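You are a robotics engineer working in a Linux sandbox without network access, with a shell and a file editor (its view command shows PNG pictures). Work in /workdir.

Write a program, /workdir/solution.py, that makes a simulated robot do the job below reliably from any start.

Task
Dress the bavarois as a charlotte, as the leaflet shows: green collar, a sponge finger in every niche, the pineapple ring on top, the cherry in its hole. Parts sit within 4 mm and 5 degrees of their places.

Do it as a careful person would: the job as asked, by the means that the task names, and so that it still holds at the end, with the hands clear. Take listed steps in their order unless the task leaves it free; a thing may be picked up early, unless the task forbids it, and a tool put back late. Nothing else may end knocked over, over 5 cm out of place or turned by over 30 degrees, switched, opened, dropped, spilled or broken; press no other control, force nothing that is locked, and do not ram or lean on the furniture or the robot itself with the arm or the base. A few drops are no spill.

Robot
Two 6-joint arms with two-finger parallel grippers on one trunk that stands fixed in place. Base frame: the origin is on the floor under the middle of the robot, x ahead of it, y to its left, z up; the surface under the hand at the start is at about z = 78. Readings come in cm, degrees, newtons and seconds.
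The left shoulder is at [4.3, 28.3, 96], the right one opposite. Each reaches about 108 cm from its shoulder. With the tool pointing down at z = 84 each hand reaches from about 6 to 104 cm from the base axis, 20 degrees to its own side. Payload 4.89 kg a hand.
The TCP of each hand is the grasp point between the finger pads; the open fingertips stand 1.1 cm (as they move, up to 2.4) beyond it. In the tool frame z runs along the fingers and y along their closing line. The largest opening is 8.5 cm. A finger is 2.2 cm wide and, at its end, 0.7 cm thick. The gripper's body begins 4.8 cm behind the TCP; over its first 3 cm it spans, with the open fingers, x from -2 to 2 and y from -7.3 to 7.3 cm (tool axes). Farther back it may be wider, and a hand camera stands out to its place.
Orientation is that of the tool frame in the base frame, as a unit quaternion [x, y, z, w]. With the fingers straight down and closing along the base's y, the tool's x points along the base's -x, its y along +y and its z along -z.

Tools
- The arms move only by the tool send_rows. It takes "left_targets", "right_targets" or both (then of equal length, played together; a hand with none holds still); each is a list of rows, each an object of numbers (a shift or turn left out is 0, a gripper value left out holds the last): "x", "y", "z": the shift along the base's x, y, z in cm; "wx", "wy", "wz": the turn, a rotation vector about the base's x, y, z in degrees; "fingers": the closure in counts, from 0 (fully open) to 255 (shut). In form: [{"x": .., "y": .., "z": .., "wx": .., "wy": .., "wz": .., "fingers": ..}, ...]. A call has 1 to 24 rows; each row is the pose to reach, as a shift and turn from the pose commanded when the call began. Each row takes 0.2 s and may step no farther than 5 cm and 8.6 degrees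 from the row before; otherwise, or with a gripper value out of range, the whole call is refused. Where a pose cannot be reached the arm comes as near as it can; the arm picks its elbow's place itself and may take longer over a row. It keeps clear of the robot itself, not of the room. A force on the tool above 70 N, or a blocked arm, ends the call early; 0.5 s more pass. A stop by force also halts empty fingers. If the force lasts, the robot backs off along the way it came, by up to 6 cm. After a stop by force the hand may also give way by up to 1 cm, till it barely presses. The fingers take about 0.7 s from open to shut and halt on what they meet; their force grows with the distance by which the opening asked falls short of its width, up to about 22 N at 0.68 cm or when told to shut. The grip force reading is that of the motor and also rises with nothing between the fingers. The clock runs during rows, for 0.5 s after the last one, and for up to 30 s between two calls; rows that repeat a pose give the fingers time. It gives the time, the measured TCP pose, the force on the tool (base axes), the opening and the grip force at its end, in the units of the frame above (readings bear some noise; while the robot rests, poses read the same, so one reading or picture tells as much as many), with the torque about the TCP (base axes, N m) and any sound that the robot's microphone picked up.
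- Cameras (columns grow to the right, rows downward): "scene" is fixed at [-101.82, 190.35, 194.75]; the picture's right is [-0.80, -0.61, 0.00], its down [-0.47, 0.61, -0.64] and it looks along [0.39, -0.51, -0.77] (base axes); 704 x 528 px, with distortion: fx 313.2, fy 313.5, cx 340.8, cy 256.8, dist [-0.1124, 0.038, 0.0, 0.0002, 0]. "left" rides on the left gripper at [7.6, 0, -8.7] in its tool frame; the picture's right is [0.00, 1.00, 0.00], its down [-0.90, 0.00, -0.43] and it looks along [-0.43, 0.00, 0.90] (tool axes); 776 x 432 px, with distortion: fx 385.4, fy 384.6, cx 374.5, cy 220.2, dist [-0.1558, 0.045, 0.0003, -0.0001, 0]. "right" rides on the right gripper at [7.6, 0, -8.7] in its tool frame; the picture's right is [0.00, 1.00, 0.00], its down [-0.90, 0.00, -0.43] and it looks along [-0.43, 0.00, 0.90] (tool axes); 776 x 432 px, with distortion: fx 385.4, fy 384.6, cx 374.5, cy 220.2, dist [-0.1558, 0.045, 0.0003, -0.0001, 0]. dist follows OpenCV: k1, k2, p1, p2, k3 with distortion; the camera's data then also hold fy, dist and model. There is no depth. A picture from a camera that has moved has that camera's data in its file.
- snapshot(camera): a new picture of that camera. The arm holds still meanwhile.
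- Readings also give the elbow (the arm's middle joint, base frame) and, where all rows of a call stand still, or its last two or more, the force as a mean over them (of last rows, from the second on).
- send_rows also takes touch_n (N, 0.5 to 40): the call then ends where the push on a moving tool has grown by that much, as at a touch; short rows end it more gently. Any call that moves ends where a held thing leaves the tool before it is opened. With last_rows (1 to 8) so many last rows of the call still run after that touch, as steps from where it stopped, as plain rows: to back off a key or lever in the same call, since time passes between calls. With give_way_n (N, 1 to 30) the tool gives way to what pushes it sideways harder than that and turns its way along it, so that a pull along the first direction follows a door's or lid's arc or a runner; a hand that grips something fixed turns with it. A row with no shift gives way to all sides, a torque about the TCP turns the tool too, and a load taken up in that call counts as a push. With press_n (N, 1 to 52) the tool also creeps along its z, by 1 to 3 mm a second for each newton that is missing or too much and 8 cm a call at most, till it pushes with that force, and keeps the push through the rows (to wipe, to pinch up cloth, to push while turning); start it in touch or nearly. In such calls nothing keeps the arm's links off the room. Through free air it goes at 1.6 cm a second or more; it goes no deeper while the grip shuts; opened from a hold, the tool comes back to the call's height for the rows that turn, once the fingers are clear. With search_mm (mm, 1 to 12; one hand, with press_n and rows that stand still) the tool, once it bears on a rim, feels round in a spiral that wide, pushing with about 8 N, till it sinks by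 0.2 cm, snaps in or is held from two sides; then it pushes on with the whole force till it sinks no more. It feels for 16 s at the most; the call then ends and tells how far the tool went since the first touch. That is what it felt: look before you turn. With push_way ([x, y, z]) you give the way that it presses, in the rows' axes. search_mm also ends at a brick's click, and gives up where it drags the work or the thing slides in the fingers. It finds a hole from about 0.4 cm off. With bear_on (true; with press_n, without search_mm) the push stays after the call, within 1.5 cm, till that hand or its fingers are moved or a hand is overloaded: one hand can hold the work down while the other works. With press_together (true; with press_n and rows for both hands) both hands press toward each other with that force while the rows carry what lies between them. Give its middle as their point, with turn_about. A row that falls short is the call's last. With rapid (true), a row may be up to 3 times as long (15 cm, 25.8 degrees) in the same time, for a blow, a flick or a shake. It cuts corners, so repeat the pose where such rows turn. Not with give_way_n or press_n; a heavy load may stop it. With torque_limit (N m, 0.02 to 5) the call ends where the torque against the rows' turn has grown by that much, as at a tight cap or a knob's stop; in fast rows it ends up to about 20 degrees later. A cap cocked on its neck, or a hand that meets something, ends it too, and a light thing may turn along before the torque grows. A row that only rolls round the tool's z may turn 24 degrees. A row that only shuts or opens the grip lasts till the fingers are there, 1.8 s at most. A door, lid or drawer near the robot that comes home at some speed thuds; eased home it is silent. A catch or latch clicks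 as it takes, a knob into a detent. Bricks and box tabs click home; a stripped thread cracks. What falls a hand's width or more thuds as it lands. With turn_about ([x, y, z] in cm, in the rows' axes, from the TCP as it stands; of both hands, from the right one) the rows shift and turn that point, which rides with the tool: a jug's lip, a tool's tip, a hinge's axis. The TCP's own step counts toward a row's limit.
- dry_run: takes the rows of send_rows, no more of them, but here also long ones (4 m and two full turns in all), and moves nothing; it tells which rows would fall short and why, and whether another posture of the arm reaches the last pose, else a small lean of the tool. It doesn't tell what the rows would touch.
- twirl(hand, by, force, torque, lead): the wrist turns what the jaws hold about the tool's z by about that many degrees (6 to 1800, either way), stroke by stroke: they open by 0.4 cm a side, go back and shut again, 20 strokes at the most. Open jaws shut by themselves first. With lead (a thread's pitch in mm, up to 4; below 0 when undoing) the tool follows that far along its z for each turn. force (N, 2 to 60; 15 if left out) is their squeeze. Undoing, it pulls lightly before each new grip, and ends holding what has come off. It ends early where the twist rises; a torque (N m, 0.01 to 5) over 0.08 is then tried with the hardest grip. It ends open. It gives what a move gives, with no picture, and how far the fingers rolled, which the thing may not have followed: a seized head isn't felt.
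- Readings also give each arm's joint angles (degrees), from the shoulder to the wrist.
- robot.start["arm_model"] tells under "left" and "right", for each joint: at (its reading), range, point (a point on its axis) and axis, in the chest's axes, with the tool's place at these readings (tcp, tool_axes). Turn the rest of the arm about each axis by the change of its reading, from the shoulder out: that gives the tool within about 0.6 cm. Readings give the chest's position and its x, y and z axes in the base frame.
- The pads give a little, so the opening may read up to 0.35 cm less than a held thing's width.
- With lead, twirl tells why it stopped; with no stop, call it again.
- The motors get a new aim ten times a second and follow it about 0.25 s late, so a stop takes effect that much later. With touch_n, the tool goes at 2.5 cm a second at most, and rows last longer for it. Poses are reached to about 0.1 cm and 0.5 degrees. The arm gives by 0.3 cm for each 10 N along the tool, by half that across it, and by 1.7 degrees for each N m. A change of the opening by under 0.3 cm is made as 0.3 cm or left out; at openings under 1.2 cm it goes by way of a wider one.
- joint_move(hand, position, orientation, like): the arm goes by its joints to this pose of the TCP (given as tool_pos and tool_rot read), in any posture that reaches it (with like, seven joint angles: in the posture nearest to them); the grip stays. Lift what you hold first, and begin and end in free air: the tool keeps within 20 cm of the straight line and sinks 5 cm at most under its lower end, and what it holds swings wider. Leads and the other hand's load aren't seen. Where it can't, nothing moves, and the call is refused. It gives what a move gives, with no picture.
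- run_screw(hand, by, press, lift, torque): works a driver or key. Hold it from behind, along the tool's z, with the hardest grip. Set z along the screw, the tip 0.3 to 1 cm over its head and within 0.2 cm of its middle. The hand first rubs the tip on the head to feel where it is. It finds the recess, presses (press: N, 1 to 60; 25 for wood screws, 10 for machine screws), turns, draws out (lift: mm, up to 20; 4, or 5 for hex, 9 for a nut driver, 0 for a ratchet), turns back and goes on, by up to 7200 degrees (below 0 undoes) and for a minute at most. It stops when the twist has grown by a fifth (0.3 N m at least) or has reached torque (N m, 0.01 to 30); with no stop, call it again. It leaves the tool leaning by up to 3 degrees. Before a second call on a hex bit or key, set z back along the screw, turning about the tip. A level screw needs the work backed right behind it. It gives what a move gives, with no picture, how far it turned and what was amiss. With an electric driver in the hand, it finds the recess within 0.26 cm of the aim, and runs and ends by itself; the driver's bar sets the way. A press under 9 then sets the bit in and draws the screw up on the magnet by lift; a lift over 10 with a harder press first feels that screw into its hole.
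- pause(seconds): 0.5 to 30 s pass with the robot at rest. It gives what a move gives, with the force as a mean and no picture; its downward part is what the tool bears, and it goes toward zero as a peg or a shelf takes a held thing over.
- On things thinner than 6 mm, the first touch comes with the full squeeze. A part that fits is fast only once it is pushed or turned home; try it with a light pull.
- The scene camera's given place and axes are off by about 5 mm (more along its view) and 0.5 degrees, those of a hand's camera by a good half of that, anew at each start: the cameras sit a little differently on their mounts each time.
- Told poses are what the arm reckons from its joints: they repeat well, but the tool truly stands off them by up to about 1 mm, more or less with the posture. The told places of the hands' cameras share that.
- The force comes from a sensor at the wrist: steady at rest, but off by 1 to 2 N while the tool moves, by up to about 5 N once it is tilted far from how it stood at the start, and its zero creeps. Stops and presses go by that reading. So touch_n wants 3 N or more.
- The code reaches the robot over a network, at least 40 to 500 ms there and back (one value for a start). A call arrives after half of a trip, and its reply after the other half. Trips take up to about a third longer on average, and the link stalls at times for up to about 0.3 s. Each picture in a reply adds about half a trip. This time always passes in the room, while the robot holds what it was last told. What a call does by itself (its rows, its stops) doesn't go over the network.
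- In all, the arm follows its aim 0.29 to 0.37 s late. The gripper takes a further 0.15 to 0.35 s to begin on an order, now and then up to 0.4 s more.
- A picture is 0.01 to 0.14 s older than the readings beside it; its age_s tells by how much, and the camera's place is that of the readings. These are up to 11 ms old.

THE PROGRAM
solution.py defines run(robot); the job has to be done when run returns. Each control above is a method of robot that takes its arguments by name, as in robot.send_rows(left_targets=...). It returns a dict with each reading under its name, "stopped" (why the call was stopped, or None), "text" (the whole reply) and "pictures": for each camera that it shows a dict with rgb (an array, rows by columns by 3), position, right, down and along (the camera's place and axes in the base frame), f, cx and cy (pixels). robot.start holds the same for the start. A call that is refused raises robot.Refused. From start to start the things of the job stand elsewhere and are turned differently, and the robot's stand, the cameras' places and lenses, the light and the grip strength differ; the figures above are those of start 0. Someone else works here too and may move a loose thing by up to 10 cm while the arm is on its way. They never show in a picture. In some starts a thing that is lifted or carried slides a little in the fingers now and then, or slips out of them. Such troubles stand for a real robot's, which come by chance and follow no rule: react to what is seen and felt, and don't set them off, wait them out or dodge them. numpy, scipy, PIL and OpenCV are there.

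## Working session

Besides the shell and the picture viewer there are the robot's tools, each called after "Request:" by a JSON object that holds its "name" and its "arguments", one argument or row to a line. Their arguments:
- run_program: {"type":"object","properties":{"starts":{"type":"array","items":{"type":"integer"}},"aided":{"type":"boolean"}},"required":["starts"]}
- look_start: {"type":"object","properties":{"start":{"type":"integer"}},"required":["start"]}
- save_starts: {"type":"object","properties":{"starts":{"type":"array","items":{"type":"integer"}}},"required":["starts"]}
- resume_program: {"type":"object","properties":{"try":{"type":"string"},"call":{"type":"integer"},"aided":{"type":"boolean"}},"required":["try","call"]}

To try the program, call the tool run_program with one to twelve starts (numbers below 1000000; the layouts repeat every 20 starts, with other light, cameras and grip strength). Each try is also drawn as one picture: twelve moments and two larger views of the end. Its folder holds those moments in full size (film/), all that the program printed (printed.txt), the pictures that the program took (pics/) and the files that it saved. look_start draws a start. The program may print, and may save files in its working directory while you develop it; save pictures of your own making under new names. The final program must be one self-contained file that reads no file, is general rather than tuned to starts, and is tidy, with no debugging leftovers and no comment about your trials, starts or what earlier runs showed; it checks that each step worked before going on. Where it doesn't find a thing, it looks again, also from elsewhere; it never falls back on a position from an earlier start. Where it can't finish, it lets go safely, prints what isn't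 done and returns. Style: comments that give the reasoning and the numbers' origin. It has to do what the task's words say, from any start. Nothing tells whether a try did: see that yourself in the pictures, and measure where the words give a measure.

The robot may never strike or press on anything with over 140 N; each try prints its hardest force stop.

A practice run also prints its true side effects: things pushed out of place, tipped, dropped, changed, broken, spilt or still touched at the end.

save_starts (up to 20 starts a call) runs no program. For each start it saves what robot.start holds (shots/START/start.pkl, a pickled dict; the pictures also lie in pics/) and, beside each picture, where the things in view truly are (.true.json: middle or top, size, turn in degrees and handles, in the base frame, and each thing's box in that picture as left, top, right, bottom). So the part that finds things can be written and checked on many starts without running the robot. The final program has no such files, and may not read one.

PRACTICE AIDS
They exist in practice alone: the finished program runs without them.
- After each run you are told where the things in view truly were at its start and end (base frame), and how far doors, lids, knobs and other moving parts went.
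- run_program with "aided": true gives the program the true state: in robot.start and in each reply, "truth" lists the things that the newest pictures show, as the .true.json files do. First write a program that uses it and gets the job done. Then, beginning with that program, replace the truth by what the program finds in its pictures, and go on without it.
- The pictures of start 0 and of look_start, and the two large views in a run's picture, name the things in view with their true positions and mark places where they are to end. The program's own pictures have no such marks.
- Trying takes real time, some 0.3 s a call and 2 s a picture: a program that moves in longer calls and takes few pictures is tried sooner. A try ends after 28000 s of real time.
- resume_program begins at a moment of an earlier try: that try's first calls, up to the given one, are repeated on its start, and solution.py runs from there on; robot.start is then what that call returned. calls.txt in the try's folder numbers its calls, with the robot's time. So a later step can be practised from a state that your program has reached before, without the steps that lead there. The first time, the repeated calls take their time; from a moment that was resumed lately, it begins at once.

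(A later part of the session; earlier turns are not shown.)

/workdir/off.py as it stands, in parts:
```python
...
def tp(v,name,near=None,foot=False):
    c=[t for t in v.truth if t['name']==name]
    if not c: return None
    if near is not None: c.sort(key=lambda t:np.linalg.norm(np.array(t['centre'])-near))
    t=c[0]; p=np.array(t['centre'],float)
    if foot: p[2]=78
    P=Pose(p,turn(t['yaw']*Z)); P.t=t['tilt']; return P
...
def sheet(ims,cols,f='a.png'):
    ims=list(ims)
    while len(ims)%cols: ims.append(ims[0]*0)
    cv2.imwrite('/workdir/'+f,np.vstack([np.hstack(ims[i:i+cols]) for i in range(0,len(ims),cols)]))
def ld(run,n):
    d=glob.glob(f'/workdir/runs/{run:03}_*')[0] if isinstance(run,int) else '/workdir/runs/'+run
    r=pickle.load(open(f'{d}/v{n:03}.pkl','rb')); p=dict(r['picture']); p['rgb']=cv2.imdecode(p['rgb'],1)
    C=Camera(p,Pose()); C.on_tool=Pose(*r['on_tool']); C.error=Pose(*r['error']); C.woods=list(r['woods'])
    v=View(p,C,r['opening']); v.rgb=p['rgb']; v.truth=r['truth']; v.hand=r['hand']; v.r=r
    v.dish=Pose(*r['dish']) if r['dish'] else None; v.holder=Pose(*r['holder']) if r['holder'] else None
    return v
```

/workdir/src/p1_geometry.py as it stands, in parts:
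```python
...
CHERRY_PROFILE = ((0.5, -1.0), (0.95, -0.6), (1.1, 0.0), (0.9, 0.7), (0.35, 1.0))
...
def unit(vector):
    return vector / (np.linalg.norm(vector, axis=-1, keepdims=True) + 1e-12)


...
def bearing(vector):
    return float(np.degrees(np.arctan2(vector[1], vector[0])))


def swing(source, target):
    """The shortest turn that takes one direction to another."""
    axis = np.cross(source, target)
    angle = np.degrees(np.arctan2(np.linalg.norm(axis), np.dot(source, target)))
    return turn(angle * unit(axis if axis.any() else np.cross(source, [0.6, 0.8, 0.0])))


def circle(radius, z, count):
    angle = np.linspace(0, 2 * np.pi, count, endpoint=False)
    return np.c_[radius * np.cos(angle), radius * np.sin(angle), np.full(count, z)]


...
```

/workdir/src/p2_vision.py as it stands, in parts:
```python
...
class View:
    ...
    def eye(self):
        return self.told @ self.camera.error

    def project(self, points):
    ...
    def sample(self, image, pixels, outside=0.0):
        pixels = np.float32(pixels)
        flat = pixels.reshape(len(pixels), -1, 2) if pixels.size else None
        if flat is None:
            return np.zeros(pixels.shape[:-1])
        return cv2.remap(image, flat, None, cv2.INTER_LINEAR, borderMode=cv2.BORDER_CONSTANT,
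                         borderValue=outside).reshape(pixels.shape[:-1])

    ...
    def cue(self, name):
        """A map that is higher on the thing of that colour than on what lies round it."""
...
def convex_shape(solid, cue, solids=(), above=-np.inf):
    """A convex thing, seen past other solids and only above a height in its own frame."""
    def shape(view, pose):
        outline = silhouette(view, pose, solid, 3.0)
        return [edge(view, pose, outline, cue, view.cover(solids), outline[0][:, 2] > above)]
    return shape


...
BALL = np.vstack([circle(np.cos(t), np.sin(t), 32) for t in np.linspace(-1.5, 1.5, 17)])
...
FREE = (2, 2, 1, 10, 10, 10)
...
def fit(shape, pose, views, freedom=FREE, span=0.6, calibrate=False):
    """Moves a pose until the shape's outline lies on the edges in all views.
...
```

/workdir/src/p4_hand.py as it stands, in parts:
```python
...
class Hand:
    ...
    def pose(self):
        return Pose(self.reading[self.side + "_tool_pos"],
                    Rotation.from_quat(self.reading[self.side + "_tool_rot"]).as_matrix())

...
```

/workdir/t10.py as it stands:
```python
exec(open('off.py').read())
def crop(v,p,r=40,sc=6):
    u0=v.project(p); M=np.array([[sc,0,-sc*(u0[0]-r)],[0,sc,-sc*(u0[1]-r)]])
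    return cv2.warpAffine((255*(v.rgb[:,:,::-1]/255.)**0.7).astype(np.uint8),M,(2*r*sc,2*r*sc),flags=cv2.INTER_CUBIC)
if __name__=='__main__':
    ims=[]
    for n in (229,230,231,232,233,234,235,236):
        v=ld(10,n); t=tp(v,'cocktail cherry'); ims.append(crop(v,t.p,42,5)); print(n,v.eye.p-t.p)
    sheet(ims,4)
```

Request:
{"name": "run_program", "arguments": {
  "starts": [23,29,27,35,42],
  "aided": true
}}

```text
start 23: the program crashed; ended at 90 s after 53 calls; force stops 0; side effects: none; picture: runs/012_start23/film.png
truly, at the start (base frame, cm): bavarois dish middle [71.3, 0.2, 81.4], turned -90.0 degrees; sponge finger middle [66.7, 31.7, 83.0], turned -90.0 degrees; sponge finger middle [66.7, 27.1, 83.0], turned -90.0 degrees; sponge finger middle [66.7, 22.5, 83.0], turned -90.0 degrees; sponge finger middle [66.7, 17.9, 83.0], turned -90.0 degrees; sponge finger middle [66.7, 13.3, 83.0], turned -90.0 degrees; sponge finger middle [72.3, 31.7, 83.0], turned -90.0 degrees; sponge finger middle [72.3, 27.1, 83.0], turned -90.0 degrees; sponge finger middle [72.3, 22.5, 83.0], turned -90.0 degrees; sponge finger middle [72.3, 17.9, 83.0], turned -90.0 degrees; sponge finger middle [72.3, 13.3, 83.0], turned -90.0 degrees; green collar middle [74.1, -40.5, 80.0], turned -7.0 degrees; pineapple ring middle [78.4, -21.9, 79.6], turned -77.0 degrees; cocktail cherry middle [58.0, -20.4, 79.0], turned -102.0 degrees; garnish board middle [70.6, -27.3, 78.5], turned -84.0 degrees; biscuit holder middle [69.5, 22.5, 79.5], turned -90.0 degrees
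truly, at the end (base frame, cm): bavarois dish middle [71.3, 0.2, 81.4], turned -90.0 degrees; sponge finger middle [66.7, 31.7, 83.0], turned -90.0 degrees; sponge finger middle [66.7, 27.1, 83.0], turned -90.0 degrees; sponge finger middle [66.7, 22.5, 83.0], turned -90.0 degrees; sponge finger middle [66.7, 17.9, 83.0], turned -90.0 degrees; sponge finger middle [66.7, 13.3, 83.0], turned -90.0 degrees; sponge finger middle [72.3, 31.7, 83.0], turned -90.0 degrees; sponge finger middle [72.3, 27.1, 83.0], turned -90.0 degrees; sponge finger middle [72.3, 22.5, 83.0], turned -90.0 degrees; sponge finger middle [72.3, 17.9, 83.0], turned -90.0 degrees; sponge finger middle [72.3, 13.3, 83.0], turned -90.0 degrees; green collar middle [75.0, -41.8, 79.8], turned -8.0 degrees; pineapple ring middle [78.4, -21.9, 79.6], turned -77.0 degrees; cocktail cherry middle [58.0, -20.4, 79.0], turned -102.0 degrees; blender speed dial middle [95.7, -54.1, 85.7], turned to 0.0 degrees (shut 0.0, open 135.0); pulse button middle [96.3, -54.6, 81.8], slid to -0.0 (shut 0.0, open 0.3)
truly, parts that move: blender speed dial turns from 0 (shut) to 135 (open) degrees: 0 at the start, 0 to 0 on the way, 0 at the end; pulse button slides from 0 (shut) to 3 (open) mm: -0 at the start, -0 to -0 on the way, -0 at the end
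Traceback (most recent call last):
  File "solution.py", line 1306, in run
    try: MAIN(job) if 'MAIN' in globals() else job.dress()
         ~~~~^^^^^
  File "solution.py", line 1243, in MAIN
    job.set_collar()
    ~~~~~~~~~~~~~~^^
  File "solution.py", line 1102, in set_collar
    tool = placing(self.bring(hand, part, held, placing, 7))
                   ~~~~~~~~~~^^^^^^^^^^^^^^^^^^^^^^^^^^^^^^
  File "solution.py", line 1035, in bring
    self.carry(hand, part, held, placing(held).raised(hover))
    ~~~~~~~~~~^^^^^^^^^^^^^^^^^^^^^^^^^^^^^^^^^^^^^^^^^^^^^^^
  File "solution.py", line 1013, in carry
    self.in_hand(hand, part, held, hand.picture())
    ~~~~~~~~~~~~^^^^^^^^^^^^^^^^^^^^^^^^^^^^^^^^^^
  File "solution.py", line 1004, in in_hand
    raise Setback(f"the {part.name} is not in the jaws")
<run_path>.Setback: the collar is not in the jaws

start 29: the program crashed; ended at 89 s after 53 calls; force stops 0; side effects: none; picture: runs/012_start29/film.png
truly, at the start (base frame, cm): bavarois dish middle [63.5, -1.5, 81.4], turned -90.0 degrees; sponge finger middle [56.7, 31.6, 83.0], turned -91.0 degrees; sponge finger middle [56.6, 27.0, 83.0], turned -91.0 degrees; sponge finger middle [56.5, 22.4, 83.0], turned -91.0 degrees; sponge finger middle [56.5, 17.8, 83.0], turned -91.0 degrees; sponge finger middle [56.4, 13.2, 83.0], turned -91.0 degrees; sponge finger middle [62.3, 31.5, 83.0], turned -91.0 degrees; sponge finger middle [62.2, 26.9, 83.0], turned -91.0 degrees; sponge finger middle [62.1, 22.3, 83.0], turned -91.0 degrees; sponge finger middle [62.1, 17.7, 83.0], turned -91.0 degrees; sponge finger middle [62.0, 13.1, 83.0], turned -91.0 degrees; green collar middle [62.0, -38.2, 80.1], turned 130.0 degrees; pineapple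 ring middle [48.6, 4.6, 78.6], turned 170.0 degrees; cocktail cherry middle [74.5, -19.4, 79.0], turned -68.0 degrees; biscuit holder middle [59.3, 22.3, 79.5], turned -91.0 degrees; leaflet middle [85.5, -1.5, 91.3], turned -90.0 degrees
truly, at the end (base frame, cm): bavarois dish middle [63.5, -1.5, 81.4], turned -90.0 degrees; sponge finger middle [56.7, 31.6, 83.0], turned -91.0 degrees; sponge finger middle [56.6, 27.0, 83.0], turned -91.0 degrees; sponge finger middle [56.5, 22.4, 83.0], turned -91.0 degrees; sponge finger middle [56.5, 17.8, 83.0], turned -91.0 degrees; sponge finger middle [56.4, 13.2, 83.0], turned -91.0 degrees; sponge finger middle [62.3, 31.5, 83.0], turned -91.0 degrees; sponge finger middle [62.2, 26.9, 83.0], turned -91.0 degrees; sponge finger middle [62.1, 22.3, 83.0], turned -91.0 degrees; sponge finger middle [62.1, 17.7, 83.0], turned -91.0 degrees; sponge finger middle [62.0, 13.1, 83.0], turned -91.0 degrees; green collar middle [62.1, -38.3, 80.1], turned 129.0 degrees; pineapple ring middle [48.6, 4.6, 78.6], turned 170.0 degrees; cocktail cherry middle [74.5, -19.4, 79.0], turned -68.0 degrees; garnish board middle [61.3, -29.5, 78.5], turned -100.0 degrees; blender speed dial middle [85.6, -54.1, 85.7], turned to 0.0 degrees (shut 0.0, open 135.0)
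truly, parts that move: blender speed dial turns from 0 (shut) to 135 (open) degrees: 0 at the start, 0 to 0 on the way, 0 at the end
Traceback (most recent call last):
  File "solution.py", line 1306, in run
    try: MAIN(job) if 'MAIN' in globals() else job.dress()
         ~~~~^^^^^
  File "solution.py", line 1243, in MAIN
    job.set_collar()
    ~~~~~~~~~~~~~~^^
  File "solution.py", line 1102, in set_collar
    tool = placing(self.bring(hand, part, held, placing, 7))
                   ~~~~~~~~~~^^^^^^^^^^^^^^^^^^^^^^^^^^^^^^
  File "solution.py", line 1035, in bring
    self.carry(hand, part, held, placing(held).raised(hover))
    ~~~~~~~~~~^^^^^^^^^^^^^^^^^^^^^^^^^^^^^^^^^^^^^^^^^^^^^^^
  File "solution.py", line 1013, in carry
    self.in_hand(hand, part, held, hand.picture())
    ~~~~~~~~~~~~^^^^^^^^^^^^^^^^^^^^^^^^^^^^^^^^^^
  File "solution.py", line 1004, in in_hand
    raise Setback(f"the {part.name} is not in the jaws")
<run_path>.Setback: the collar is not in the jaws

start 27: the program ran to its end; ended at 174 s after 100 calls; force stops 0; side effects: none; picture: runs/012_start27/film.png
truly, at the start (base frame, cm): bavarois dish middle [64.5, -11.1, 81.4], turned -90.0 degrees; sponge finger middle [56.7, 21.7, 83.0], turned -90.0 degrees; sponge finger middle [56.7, 17.1, 83.0], turned -90.0 degrees; sponge finger middle [56.7, 12.5, 83.0], turned -90.0 degrees; sponge finger middle [56.7, 7.9, 83.0], turned -90.0 degrees; sponge finger middle [56.7, 3.3, 83.0], turned -90.0 degrees; sponge finger middle [62.3, 21.7, 83.0], turned -90.0 degrees; sponge finger middle [62.3, 17.1, 83.0], turned -90.0 degrees; sponge finger middle [62.3, 12.5, 83.0], turned -90.0 degrees; sponge finger middle [62.3, 7.9, 83.0], turned -90.0 degrees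; sponge finger middle [62.3, 3.3, 83.0], turned -90.0 degrees; green collar middle [53.9, -47.0, 79.9], turned 33.0 degrees; pineapple ring middle [51.8, -26.9, 79.6], turned -128.0 degrees; cocktail cherry middle [70.3, -28.1, 79.0], turned -9.0 degrees; biscuit holder middle [59.5, 12.5, 79.5], turned -90.0 degrees; garnish board middle [59.0, -37.5, 78.5], turned -90.0 degrees
truly, at the end (base frame, cm): bavarois dish middle [64.5, -10.9, 81.4], turned -90.0 degrees; sponge finger middle [56.7, 21.7, 83.0], turned -90.0 degrees; sponge finger middle [56.7, 17.1, 83.0], turned -90.0 degrees; sponge finger middle [56.7, 12.5, 83.0], turned -90.0 degrees; sponge finger middle [56.7, 7.9, 83.0], turned -90.0 degrees; sponge finger middle [56.7, 3.3, 83.0], turned -90.0 degrees; sponge finger middle [62.3, 21.7, 83.0], turned -90.0 degrees; sponge finger middle [62.3, 17.1, 83.0], turned -90.0 degrees; sponge finger middle [62.3, 12.5, 83.0], turned -90.0 degrees; sponge finger middle [62.3, 7.9, 83.0], turned -90.0 degrees; sponge finger middle [62.3, 3.3, 83.0], turned -90.0 degrees; green collar middle [64.5, -10.9, 81.9], turned 32.0 degrees; pineapple ring middle [51.8, -26.9, 79.6], turned -128.0 degrees; cocktail cherry middle [70.3, -28.1, 79.0], turned -9.0 degrees; teaspoon middle [84.2, -42.6, 83.4], turned -75.0 degrees; small black cup middle [84.8, -45.5, 80.8], turned -90.0 degrees
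truly, parts that move: blender speed dial turns from 0 (shut) to 135 (open) degrees: 0 at the start, 0 to 0 on the way, 0 at the end

start 35: the program crashed; ended at 66 s after 36 calls; force stops 0; side effects: none; picture: runs/012_start35/film.png
truly, at the start (base frame, cm): bavarois dish middle [69.3, -17.7, 81.4], turned -91.0 degrees; sponge finger middle [62.5, 16.2, 83.0], turned -95.0 degrees; sponge finger middle [62.0, 11.6, 83.0], turned -95.0 degrees; sponge finger middle [61.6, 7.1, 83.0], turned -95.0 degrees; sponge finger middle [61.2, 2.5, 83.0], turned -95.0 degrees; sponge finger middle [60.8, -2.1, 83.0], turned -95.0 degrees; sponge finger middle [68.1, 15.7, 83.0], turned -95.0 degrees; sponge finger middle [67.6, 11.1, 83.0], turned -95.0 degrees; sponge finger middle [67.2, 6.5, 83.0], turned -95.0 degrees; sponge finger middle [66.8, 2.0, 83.0], turned -95.0 degrees; sponge finger middle [66.3, -2.6, 83.0], turned -95.0 degrees; green collar middle [66.1, -58.5, 80.0], turned 80.0 degrees; pineapple ring middle [74.0, -36.0, 79.6], turned 12.0 degrees; cocktail cherry middle [52.8, -45.9, 79.0], turned -84.0 degrees; biscuit holder middle [64.4, 6.8, 79.5], turned -95.0 degrees; garnish board middle [65.6, -44.0, 78.5], turned -90.0 degrees
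truly, at the end (base frame, cm): bavarois dish middle [65.1, -15.3, 81.4], turned -94.0 degrees; sponge finger middle [62.5, 16.2, 83.0], turned -95.0 degrees; sponge finger middle [62.0, 11.6, 83.0], turned -95.0 degrees; sponge finger middle [61.6, 7.1, 83.0], turned -95.0 degrees; sponge finger middle [61.2, 2.5, 83.0], turned -95.0 degrees; sponge finger middle [60.8, -2.1, 83.0], turned -95.0 degrees; sponge finger middle [68.1, 15.7, 83.0], turned -95.0 degrees; sponge finger middle [67.6, 11.1, 83.0], turned -95.0 degrees; sponge finger middle [67.2, 6.5, 83.0], turned -95.0 degrees; sponge finger middle [66.8, 2.0, 83.0], turned -95.0 degrees; sponge finger middle [66.3, -2.6, 83.0], turned -95.0 degrees; green collar middle [66.1, -58.5, 80.0], turned 80.0 degrees; pineapple ring middle [74.0, -36.0, 79.6], turned 12.0 degrees; leaflet middle [90.5, -16.5, 91.3], turned -90.0 degrees; biscuit holder middle [64.4, 6.8, 79.5], turned -95.0 degrees; garnish board middle [65.6, -44.0, 78.5], turned -90.0 degrees
truly, parts that move: kitchen scale tare button slides from 0 (shut) to 2 (open) mm: -0 at the start, -0 to -0 on the way, -0 at the end
Traceback (most recent call last):
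  File "solution.py", line 1306, in run
    try: MAIN(job) if 'MAIN' in globals() else job.dress()
         ~~~~^^^^^
  File "solution.py", line 1242, in MAIN
    job.get_bearings(); job.calibrate(job.right)
                        ~~~~~~~~~~~~~^^^^^^^^^^^
  File "solution.py", line 863, in calibrate
    raise Setback("the pictures of the dish do not agree")
<run_path>.Setback: the pictures of the dish do not agree

start 42: the program ran to its end; ended at 180 s after 102 calls; force stops 0; side effects: none; picture: runs/012_start42/film.png
truly, at the start (base frame, cm): bavarois dish middle [71.0, -2.0, 81.4], turned -85.0 degrees; sponge finger middle [66.7, 31.7, 83.0], turned -90.0 degrees; sponge finger middle [66.7, 27.1, 83.0], turned -90.0 degrees; sponge finger middle [66.7, 22.5, 83.0], turned -90.0 degrees; sponge finger middle [66.7, 17.9, 83.0], turned -90.0 degrees; sponge finger middle [66.7, 13.3, 83.0], turned -90.0 degrees; sponge finger middle [72.3, 31.7, 83.0], turned -90.0 degrees; sponge finger middle [72.3, 27.1, 83.0], turned -90.0 degrees; sponge finger middle [72.3, 22.5, 83.0], turned -90.0 degrees; sponge finger middle [72.3, 17.9, 83.0], turned -90.0 degrees; sponge finger middle [72.3, 13.3, 83.0], turned -90.0 degrees; green collar middle [66.4, -40.1, 80.1], turned -37.0 degrees; pineapple ring middle [79.6, -20.9, 79.2], turned 164.0 degrees; cocktail cherry middle [57.4, -20.6, 79.0], turned 6.0 degrees; biscuit holder middle [69.5, 22.5, 79.5], turned -90.0 degrees; garnish board middle [68.9, -28.9, 78.5], turned -91.0 degrees
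truly, at the end (base frame, cm): bavarois dish middle [71.0, -1.8, 81.4], turned -85.0 degrees; sponge finger middle [66.7, 31.7, 83.0], turned -90.0 degrees; sponge finger middle [66.7, 27.1, 83.0], turned -90.0 degrees; sponge finger middle [66.7, 22.5, 83.0], turned -90.0 degrees; sponge finger middle [66.7, 17.9, 83.0], turned -90.0 degrees; sponge finger middle [66.7, 13.3, 83.0], turned -90.0 degrees; sponge finger middle [72.3, 31.7, 83.0], turned -90.0 degrees; sponge finger middle [72.3, 27.1, 83.0], turned -90.0 degrees; sponge finger middle [72.3, 22.5, 83.0], turned -90.0 degrees; sponge finger middle [72.3, 17.9, 83.0], turned -90.0 degrees; sponge finger middle [72.3, 13.3, 83.0], turned -90.0 degrees; green collar middle [71.0, -1.8, 81.9], turned -36.0 degrees; pineapple ring middle [79.6, -20.9, 79.2], turned 164.0 degrees; cocktail cherry middle [57.4, -20.6, 79.0], turned 6.0 degrees; garnish board middle [68.9, -28.9, 78.5], turned -91.0 degrees; small black cup middle [94.8, -35.5, 80.8], turned -90.0 degrees
truly, parts that move: kitchen scale tare button slides from 0 (shut) to 2 (open) mm: -0 at the start, -0 to -0 on the way, -0 at the end; blender speed dial turns from 0 (shut) to 135 (open) degrees: 0 at the start, 0 to 0 on the way, 0 at the end
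```

```bash
cd /workdir; for s in 23 29 35; do echo == $s; grep -v '^ *File\|^    \w\|~~\|Trace' runs/012_start$s/log.txt | cut -c1-260 | tail -7; done; for s in 27 42; do grep 'in hand\|lowered\|inspect\|call\|MOVED' runs/012_start$s/log.txt | cut -c1-260; done; tail -5 runs/012_start23/calls.txt | cut -c1-300
```

```text
== 23
  82.6 #15 check collar fit([ 74.07 -40.65  80.02] yaw 0.2 tilt 7.4 sup 1.00 n 118) 0.02  [err [-0.03 -0.15  0.02] yaw -7.0 tilt 7]
  86.4 #16 check collar fit([ 74.05 -40.69  80.01] yaw 0.2 tilt 7.4 sup 1.00 n 98) 0.05  [err [-0.05 -0.19  0.01] yaw -7.0 tilt 7]
  88.0    call right 1 255 [74.17, -47.82, 81.34] w 0.24 f 27.8 F [0.0, -0.5, 0.3]  
  88.0 #16 took right(w 0.24 f 27.8) collar 
  89.8    call right 8 None [74.14, -47.74, 97.28] w 0.0 f 27.2 F [0.2, -0.2, -0.4] stopped in row 6 (right hand): the held thing left the tool; the commanded  
  89.8 #17 in hand right(w 0.0 f 27.2) collar fit([ 74.04 -40.63  96.08] yaw -0.1 tilt 3.9 sup 0.12 n 12) P([0.   6.93 2.14] ax [-0. -0. -1.]) P([-0.04  6.93  2.15] ax [ 0.05  0.05 -1.  ]) [0.12, 0.13, 0.12, 0.08]  [err [-0.96  1.17 16.28] yaw -8.0 tilt 6]
<run_path>.Setback: the collar is not in the jaws
== 29
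  82.5 #15 check collar fit([ 62.07 -38.35  80.15] yaw 0.0 tilt 1.5 sup 1.00 n 117) 0.10  [err [ 0.07 -0.15  0.05] yaw 130.0 tilt 0]
  86.2 #16 check collar fit([ 62.04 -38.42  80.16] yaw 0.0 tilt 1.5 sup 0.90 n 114) 0.17  [err [ 0.04 -0.22  0.06] yaw 130.0 tilt 0]
  87.8    call right 1 255 [62.16, -45.15, 82.33] w 0.28 f 38.4 F [0.3, -0.3, -0.2]  
  87.8 #16 took right(w 0.28 f 38.4) collar 
  89.2    call right 8 None [62.17, -45.17, 92.01] w 0.0 f 34.5 F [-0.1, 0.0, -0.7] stopped in row 4 (right hand): the held thing left the tool; the commanded  
  89.2 #17 in hand right(w 0.0 f 34.5) collar fit([ 62.03 -38.23  90.38] yaw 0.0 tilt 6.4 sup 0.14 n 11) P([0.   6.92 2.14] ax [-0.  0. -1.]) P([0.08 6.94 1.59] ax [-0.05 -0.08 -1.  ]) [0.14, 0.06, 0.18, 0.17]  [err [-0.07  0.07 10.28] yaw 129.0 tilt 0]
<run_path>.Setback: the collar is not in the jaws
== 35
  30.6 #5 bearings dish P([ 69.35 -18.15  78.01] ax [0. 0. 1.]) -91 holder P([64.46  6.42 78.01] ax [0. 0. 1.]) -95 collar [ 66.4  -59.    79.61] pineapple ring [ 74.45 -36.25  79.11] cherry [ 52.75 -46.05  79.51]
  49.0    MOVED bavarois dish [69.3, -17.7, 81.4] [65.1, -15.3, 81.4] 0
  66.1 #11 calibrate right(w 8.53 f 0.1) fit([ 65.09 -15.38  78.04] yaw -93.6 tilt 0.0 sup 0.04 n 570)  [err [-0.01 -0.08] yaw -94.0 tilt 0] mount [ 0.14 -0.02  0.21] [0.11 0.2  0.22]
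<run_path>.Setback: the pictures of the dish do not agree
  91.0    call right 1 255 [53.77, -54.15, 81.52] w 0.3 f 27.8 F [-0.1, 0.3, 0.4]  
  99.1 #17 in hand right(w 0.3 f 28.1) collar fit([ 64.46 -11.26  88.63] yaw -0.5 tilt 0.6 sup 1.00 n 105) P([0.   6.92 2.14] ax [ 0. -0. -1.]) P([-0.01  6.84  2.34] ax [ 0.01 -0.   -1.  ]) [1.0, 1.0, 1.0, 1.0]  [err [-0.04 -0.06 -0.17] yaw 32.0 tilt 0]
 108.6 #17 lowered right(w 0.3 f 28.3) (0, 0) [-0.01  0.01  0.09] 
 123.6 #19 inspect collar fit([ 64.47 -11.02  81.73] yaw -90.5 tilt 0.2 sup 1.00 n 202) P([ 0.03  0.01 -0.17] ax [0. 0. 1.])  [err [-0.03 -0.12 -0.17] yaw 32.0 tilt 0]
  90.9    call right 1 255 [66.88, -47.25, 81.4] w 0.31 f 17.2 F [0.4, -0.3, 0.1]  
  98.8 #17 in hand right(w 0.31 f 17.5) collar fit([70.96 -1.89 88.72] yaw 0.0 tilt 0.7 sup 1.00 n 121) P([-0.    6.93  2.14] ax [ 0. -0. -1.]) P([0.05 6.92 2.28] ax [ 0.01 -0.   -1.  ]) [1.0, 1.0, 1.0, 1.0]  [err [-0.14  0.11 -0.08] yaw -37.0 tilt 0]
 107.9    call right 10 None [71.67, -8.79, 84.08] w 0.31 f 17.6 F [0.1, 0.0, 0.8] stopped in row 10 (right hand): the force on the tool changed by as much as 
 107.9 #17 lowered right(w 0.31 f 17.6) (0, 0) [0.   0.02 0.21] 
 122.8 #19 inspect collar fit([70.95 -1.69 81.85] yaw -85.1 tilt 0.4 sup 1.00 n 201) P([-0.06  0.   -0.03] ax [-0.01 -0.    1.  ])  [err [-0.05  0.11 -0.05] yaw -36.0 tilt 0]
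49 86.4 s send_rows
50 86.5 s snapshot
51 88.0 s send_rows
52 89.8 s send_rows
53 90.0 s snapshot
```

```bash
cd /workdir && grep cherryview runs/012_start27/log.txt runs/012_start42/log.txt | awk '{print $1,$4}' | tr '\n' ' '; cat > t13.py <<'E'
exec(open('t10.py').read().split('if __name')[0])
import re
def cviews(run):
    return [ld(run,int(l.split()[-1])) for l in open(f'runs/{run}/log.txt') if 'cherryview' in l]
if __name__=='__main__':
    ims=[]
    for run in ('012_start27','011_start34','012_start42'):
        for v in cviews(run):
            t=tp(v,'cocktail cherry'); ims.append(crop(v,t.p,37,4))
        print(t.t)
    sheet(ims,6)
E
python t13.py
```

```text
runs/012_start27/log.txt: 23 runs/012_start27/log.txt: 24 runs/012_start27/log.txt: 25 runs/012_start27/log.txt: 26 runs/012_start27/log.txt: 27 runs/012_start27/log.txt: 28 runs/012_start42/log.txt: 23 runs/012_start42/log.txt: 24 runs/012_start42/log.txt: 25 runs/012_start42/log.txt: 26 runs/012_start42/log.txt: 27 runs/012_start42/log.txt: 28 0
104
180
```

View /workdir/a.png

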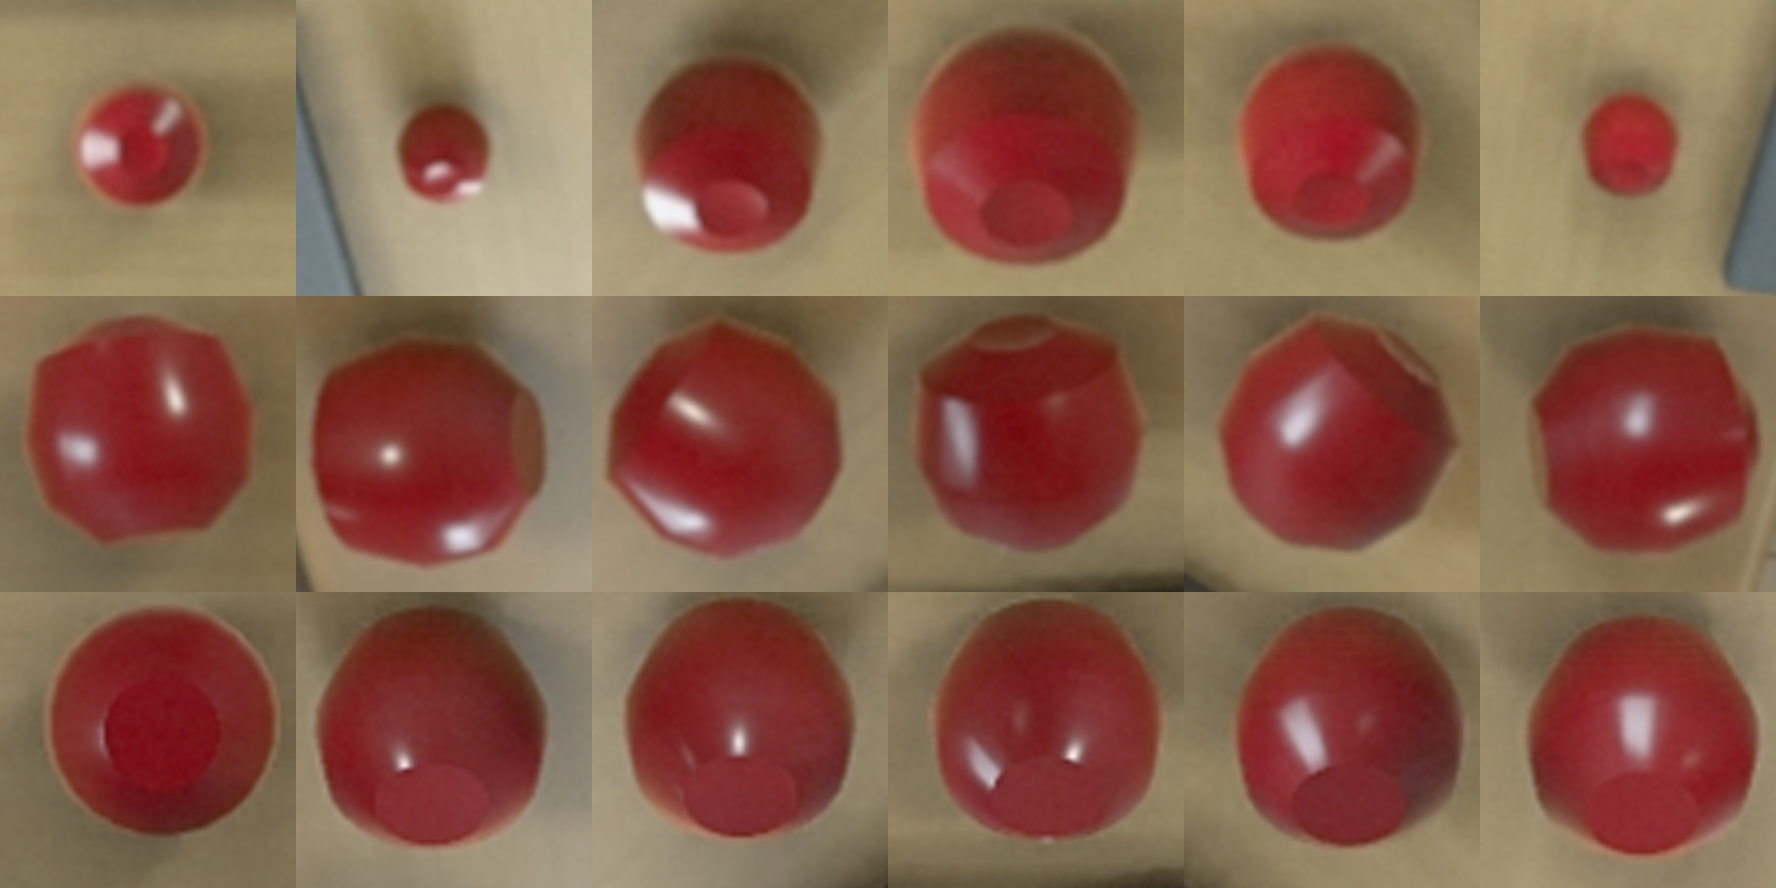

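```bash
cd /workdir && cat > t14.py <<'E'
exec(open('t13.py').read().split("if __name__=='__main__':\n    ims")[0])
def directions(count):
    k=np.arange(count)+0.5; z=1-2*k/count; a=k*np.pi*(3-5**0.5)
    return np.c_[np.sqrt(1-z*z)*np.cos(a),np.sqrt(1-z*z)*np.sin(a),z]
AX=directions(2500)
CRE=((0.5,-1.0),(0.4,1.0),(0.9,0.7))
def scores(view,p,CRE=CRE,fac=0.55,sat=1.0,coarse=2.0,AX=AX):
    maps=[m-cv2.GaussianBlur(m,(0,0),coarse) for m in (view.light,0.5*view.a)]
    u=unit(np.cross(AX,[0.6,0.8,0.01])); w=np.cross(AX,u)
    ring=circle(1,0,24); out=u[:,None]*ring[:,:1]+w[:,None]*ring[:,1:2]
    res=[]
    for r,z in CRE:
        rel=r*out+z*AX[:,None]; pts=p+rel
        px=view.project(pts); t=unit(np.roll(px,-1,1)-np.roll(px,1,1)); n=t[...,::-1]*(1,-1)
        vis=np.sum(unit(rel)*unit(view.eye.p-pts),-1)>fac
        length=np.linalg.norm(np.roll(px,-1,1)-np.roll(px,1,1),axis=-1)/2
        st=[np.sqrt(sum((view.sample(m,px+d)-view.sample(m,px-d))**2 for m in maps)) for d in (n,t)]
        noise=np.median(st[1][vis])*2*sat
        res.append(np.sum((np.tanh(st[0]/noise)-np.tanh(st[1]/noise))*vis*length,1))
    return np.array(res)
def prep(run):
    vs=cviews(run); t=tp(vs[0],'cocktail cherry'); sh=convex_shape(BALL,'red')
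    P=fit(sh,t,vs,FREE,0.6).pose
    return [(v,fit(sh,P,[v],(0.1,0.1,0.1,.01,.01,.01),0.3).pose.p) for v in vs],t.t,P.p-t.p
if __name__=='__main__':
  D={r:prep(r) for r in ('012_start27','011_start34','012_start42','010_start22')}
  for kw in (dict(),dict(fac=0.4),dict(fac=0.7),dict(sat=2),dict(coarse=4),dict(CRE=((0.5,-.95),(0.4,0.95),(0.88,0.65))),dict(CRE=((0.5,-1.05),(0.4,1.0),(0.88,0.75)))):
    print(kw)
    for r,(vs,tilt,e) in D.items():
        S=np.array([scores(v,p,**kw) for v,p in vs]); s=S.sum((0,1)); i=np.argmax(s); far=AX@AX[i]<np.cos(np.radians(25)); j=np.argmax(np.where(far,s,-1e9))
        print('  ',r,tilt,e,'est %.0f az %.0f'%(np.degrees(np.arccos(AX[i,2])),bearing(AX[i])),'score %.0f second %.0f at %.0f'%(s[i],s[j],np.degrees(np.arccos(AX[j,2]))),S[:,:,i].sum(0).round(),S[:,:,i].sum(1).round())
E
python t14.py
```

```text
{}
   012_start27 0 [-0.05 -0.12  0.07] est 6 az 174 score 109 second 82 at 40 [ 0. 32. 77.] [26.  1. 15. 46. 20.  2.]
   011_start34 104 [-0.13 -0.08  0.03] est 31 az -125 score 103 second 90 at 39 [ 0. 31. 72.] [23.  7. 21. 15. 30.  6.]
   012_start42 180 [-0.13  0.09 -0.11] est 6 az 174 score 141 second 96 at 40 [ 0. 48. 94.] [93. 10.  8. 22. 10. -2.]
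   010_start22 180 [ 0.06  0.01 -0.14] est 5 az -101 score 111 second 86 at 178 [ 0. 32. 79.] [60.  8.  4.  9. 10. 21.]
{'fac': 0.4}
   012_start27 0 [-0.05 -0.12  0.07] est 3 az -154 score 151 second 116 at 35 [ 0. 54. 97.] [31.  3. 18. 48. 37. 15.]
   011_start34 104 [-0.13 -0.08  0.03] est 39 az -119 score 151 second 147 at 36 [  0.  42. 109.] [11. 22. -7. 18. 89. 17.]
   012_start42 180 [-0.13  0.09 -0.11] est 5 az -101 score 222 second 133 at 39 [  0.  83. 139.] [109.   1.  18.  28.  33.  32.]
   010_start22 180 [ 0.06  0.01 -0.14] est 5 az -101 score 197 second 136 at 38 [  0.  69. 127.] [101.   9.   8.  20.  23.  35.]
{'fac': 0.7}
   012_start27 0 [-0.05 -0.12  0.07] est 24 az -115 score 53 second 45 at 4 [ 0. 14. 39.] [ 9.  0. 13.  5. 17.  8.]
   011_start34 104 [-0.13 -0.08  0.03] est 44 az -161 score 63 second 56 at 49 [ 0. 14. 49.] [ 3.  3. 16. 14. 20.  6.]
   012_start42 180 [-0.13  0.09 -0.11] est 178 az -99 score 79 second 64 at 5 [79.  0.  0.] [36.  9.  4.  4. 13. 13.]
   010_start22 180 [ 0.06  0.01 -0.14] est 178 az -99 score 73 second 58 at 21 [73.  0.  0.] [28. 10. 11.  2.  9. 13.]
{'sat': 2}
   012_start27 0 [-0.05 -0.12  0.07] est 6 az 174 score 81 second 75 at 40 [ 0. 25. 56.] [14. -1. 12. 36. 17.  1.]
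   011_start34 104 [-0.13 -0.08  0.03] est 39 az -87 score 79 second 75 at 40 [ 0. 15. 64.] [14.  3.  9.  2. 19. 32.]
   012_start42 180 [-0.13  0.09 -0.11] est 5 az -101 score 125 second 93 at 178 [ 0. 45. 80.] [60. -1. 11. 14. 19. 21.]
   010_start22 180 [ 0.06  0.01 -0.14] est 5 az -101 score 89 second 79 at 178 [ 0. 27. 62.] [48.  5.  3.  7. 10. 17.]
{'coarse': 4}
   012_start27 0 [-0.05 -0.12  0.07] est 6 az 174 score 110 second 84 at 41 [ 0. 28. 82.] [33. -0. 12. 43. 19.  3.]
   011_start34 104 [-0.13 -0.08  0.03] est 40 az -131 score 104 second 98 at 20 [ 0. 32. 72.] [-1.  3. 12.  9. 66. 15.]
   012_start42 180 [-0.13  0.09 -0.11] est 8 az 141 score 118 second 109 at 41 [ 0. 43. 75.] [66.  4. 15. 22. 15. -4.]
   010_start22 180 [ 0.06  0.01 -0.14] est 40 az -99 score 105 second 93 at 178 [ 0. 45. 60.] [ 8.  4. -5.  8. 42. 48.]
{'CRE': ((0.5, -0.95), (0.4, 0.95), (0.88, 0.65))}
   012_start27 0 [-0.05 -0.12  0.07] est 3 az -154 score 90 second 72 at 35 [ 0. 32. 58.] [ 3. -1. 12. 48. 22.  6.]
   011_start34 104 [-0.13 -0.08  0.03] est 39 az 136 score 99 second 94 at 34 [ 0. 22. 77.] [23. -4. 46. 27. -1.  9.]
   012_start42 180 [-0.13  0.09 -0.11] est 5 az -101 score 123 second 73 at 40 [ 0. 35. 89.] [58.  1. 20. 11. 23. 11.]
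   010_start22 180 [ 0.06  0.01 -0.14] est 5 az -101 score 109 second 76 at 37 [ 0. 28. 82.] [52. 15. 12. 14.  1. 17.]
{'CRE': ((0.5, -1.05), (0.4, 1.0), (0.88, 0.75))}
   012_start27 0 [-0.05 -0.12  0.07] est 6 az 174 score 112 second 85 at 36 [ 0. 32. 80.] [23. -1. 20. 54. 16.  0.]
   011_start34 104 [-0.13 -0.08  0.03] est 41 az 131 score 112 second 93 at 28 [ 0. 15. 96.] [ 8.  7. 67. 25. -3.  8.]
   012_start42 180 [-0.13  0.09 -0.11] est 6 az 174 score 144 second 96 at 40 [ 0. 48. 96.] [116.   7.   7.   5.  11.  -1.]
   010_start22 180 [ 0.06  0.01 -0.14] est 6 az 174 score 110 second 106 at 38 [ 0. 48. 61.] [ 79.  13.  11.   8.  11. -12.]
```

```bash
cd /workdir && cat > t15.py <<'E'
exec(open('t13.py').read().split("if __name__=='__main__':\n    ims")[0])
ims=[]
for run in ('012_start27','011_start34','012_start42','010_start22'):
    for v in cviews(run):
        t=tp(v,'cocktail cherry')
        L=np.log(np.float32(v.rgb)+20); L=cv2.GaussianBlur(L,(0,0),1.0)
        gx=cv2.Sobel(L,-1,1,0)/8; gy=cv2.Sobel(L,-1,0,1)/8
        g=np.sqrt((gx**2+gy**2).sum(2))
        v.rgb=np.uint8(np.clip(np.dstack([g]*3)/0.08,0,1)**1.4*255)
        ims.append(crop(v,t.p,37,4))
sheet(ims,6)
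E
python t15.py
```

```text
(no output)
```

View /workdir/a.png

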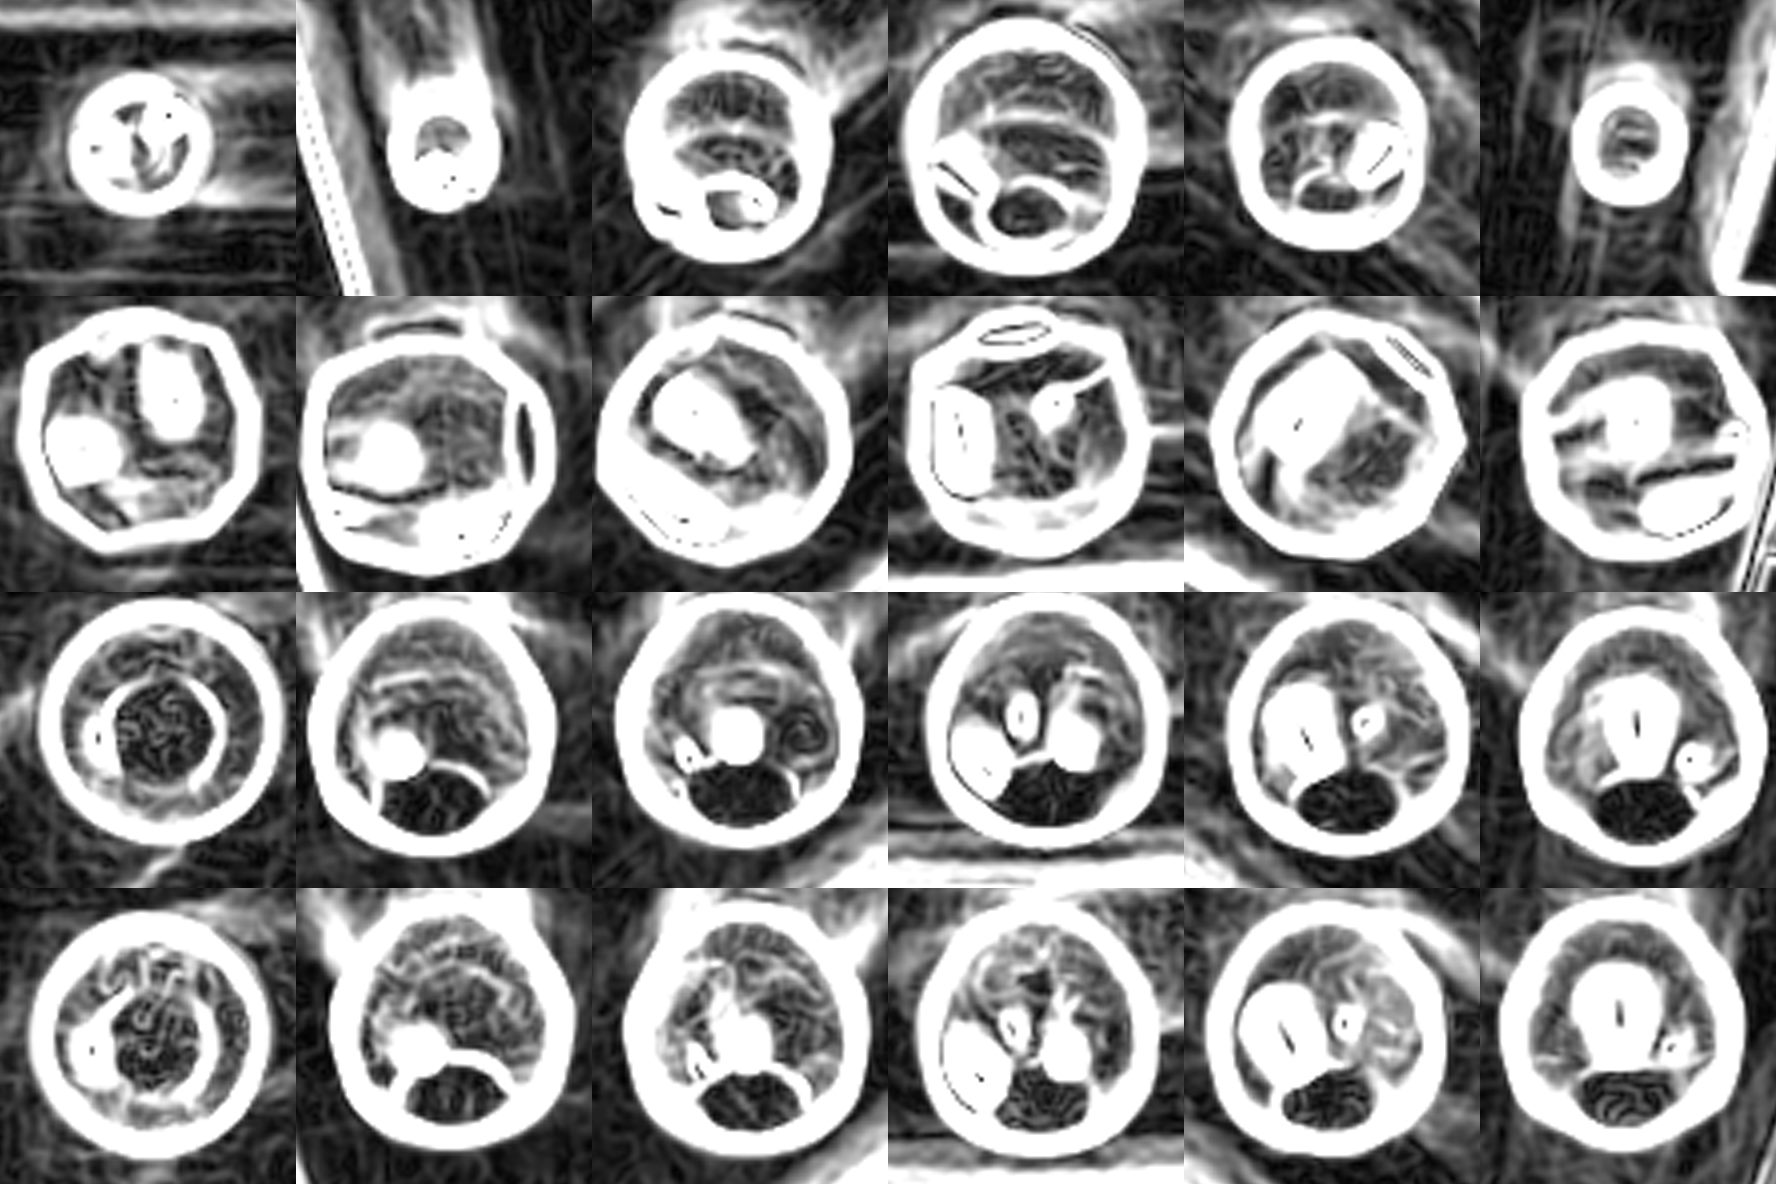

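```bash
cd /workdir && cat > t16.py <<'E'
exec(open('t14.py').read().split("if __name__=='__main__':\n  D=")[0])
PROF=np.array(CHERRY_PROFILE)
N=72
def hp(h,k):
    F=np.fft.rfft(h,axis=-1); F[...,:k]=0; F[...,16:]=0
    return np.fft.irfft(F,N,axis=-1)
def contour(view,p,cue='a'):
    ways=circle(1,0,N)@swing(Z,unit(view.eye.p-p)).T
    radii=np.arange(0.8,1.35,0.01)
    m={'a':view.a,'red':view.cue('red'),'g':-np.log(cv2.GaussianBlur(np.float32(view.rgb[...,1]),(0,0),0.8)+40),'lin':cv2.GaussianBlur(np.float32(view.rgb[...,0])*0.85-np.float32(view.rgb[...,1]),(0,0),0.8)}[cue]
    prof=view.sample(m,view.project(p+ways[:,None]*radii[:,None]))
    fall=cv2.GaussianBlur(prof[:,:-4]-prof[:,4:],(0,0),sigmaX=2,sigmaY=0.01)
    rho=radii[2+np.argmax(fall,1)]
    return ways,rho
def sil(view,p,AX,cue='a',k=3,PROF=PROF):
    ways,rho=contour(view,p,cue)
    h=np.max(rho*(ways@ways.T),1)
    c=AX@ways.T; model=np.max(np.sqrt(1-np.clip(c*c,0,1))[...,None]*PROF[:,0]+c[...,None]*PROF[:,1],-1)
    a,b=hp(h,k),hp(model,k)
    return (np.sum(a*a)-np.sum((a-b)**2,1))/N/0.01**2, a.std()
def rep(s,AX):
    i=np.argmax(s); far=AX@AX[i]<np.cos(np.radians(25)); j=np.argmax(np.where(far,s,-1e9)); far2=abs(AX@AX[i])<np.cos(np.radians(25)); k=np.argmax(np.where(far2,s,-1e9))
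    t=lambda i:'%.0f/%.0f %.1f'%(np.degrees(np.arccos(AX[i,2])),bearing(AX[i]),s[i])
    return f'best {t(i)} | 2nd {t(j)} | other line {t(k)}'
if __name__=='__main__':
  D={r:prep(r) for r in ('012_start27','011_start34','012_start42','010_start22')}
  for kw in (dict(),dict(cue='red'),dict(cue='g'),dict(cue='lin'),dict(k=2),dict(k=4),dict(k=4,cue='g')):
    print(kw)
    for r,(vs,tilt,e) in D.items():
        S=[sil(v,p,AX,**kw) for v,p in vs]; s=sum(x[0] for x in S)
        print('  ',r,tilt,rep(s,AX),'total %.0f'%sum((x[1]/0.01)**2 for x in S))
E
python t16.py
```

```text
{}
   012_start27 0 best 18/-46 -0.3 | 2nd 170/168 -2.0 | other line 20/164 -2.4 total 40
   011_start34 104 best 102/-172 22.6 | 2nd 23/-135 5.7 | other line 23/-135 5.7 total 38
   012_start42 180 best 177/123 4.3 | 2nd 25/-95 -4.2 | other line 26/167 -4.3 total 28
   010_start22 180 best 177/123 4.8 | 2nd 21/-91 -4.7 | other line 26/167 -5.2 total 23
{'cue': 'red'}
   012_start27 0 best 24/-115 2.0 | 2nd 165/23 -0.7 | other line 21/47 -1.7 total 43
   011_start34 104 best 106/-174 20.2 | 2nd 23/-135 3.8 | other line 23/-135 3.8 total 37
   012_start42 180 best 177/123 4.4 | 2nd 30/163 -3.9 | other line 30/163 -3.9 total 31
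   010_start22 180 best 177/123 4.9 | 2nd 23/-83 -4.8 | other line 30/-92 -5.1 total 28
{'cue': 'g'}
   012_start27 0 best 68/-158 11.9 | 2nd 18/-46 3.7 | other line 18/-46 3.7 total 66
   011_start34 104 best 102/-172 25.9 | 2nd 23/-135 6.8 | other line 23/-135 6.8 total 41
   012_start42 180 best 176/-152 6.3 | 2nd 25/-95 -3.3 | other line 25/-95 -3.3 total 31
   010_start22 180 best 178/-99 5.9 | 2nd 25/-95 -4.0 | other line 25/-95 -4.0 total 28
{'cue': 'lin'}
   012_start27 0 best 178/-99 -2.9 | 2nd 21/-176 -4.5 | other line 29/90 -6.0 total 25
   011_start34 104 best 102/-172 25.6 | 2nd 149/-43 4.3 | other line 149/-43 4.3 total 37
   012_start42 180 best 178/-99 6.6 | 2nd 25/-95 -5.5 | other line 25/-95 -5.5 total 21
   010_start22 180 best 177/123 3.8 | 2nd 32/138 -6.6 | other line 32/138 -6.6 total 17
{'k': 2}
   012_start27 0 best 16/-171 25.2 | 2nd 168/10 22.5 | other line 169/-160 20.7 total 110
   011_start34 104 best 102/-172 19.2 | 2nd 23/-135 0.8 | other line 23/-135 0.8 total 43
   012_start42 180 best 177/123 31.7 | 2nd 5/-101 10.0 | other line 107/4 -7.9 total 59
   010_start22 180 best 177/123 36.3 | 2nd 5/-101 16.5 | other line 107/4 -8.2 total 61
{'k': 4}
   012_start27 0 best 21/-38 0.2 | 2nd 170/168 -2.3 | other line 25/95 -2.5 total 23
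   011_start34 104 best 106/-174 17.8 | 2nd 25/-128 7.6 | other line 25/-128 7.6 total 31
   012_start42 180 best 169/115 -3.7 | 2nd 8/-81 -4.6 | other line 28/155 -5.7 total 8
   010_start22 180 best 173/103 -2.5 | 2nd 12/-94 -2.8 | other line 30/163 -5.8 total 7
{'k': 4, 'cue': 'g'}
   012_start27 0 best 61/-159 5.0 | 2nd 21/-38 3.9 | other line 21/-38 3.9 total 33
   011_start34 104 best 106/-174 21.3 | 2nd 23/-135 8.4 | other line 23/-135 8.4 total 35
   012_start42 180 best 176/-152 -3.0 | 2nd 7/4 -4.6 | other line 26/-160 -7.7 total 8
   010_start22 180 best 177/123 -3.0 | 2nd 4/-16 -4.8 | other line 26/167 -7.8 total 7
```

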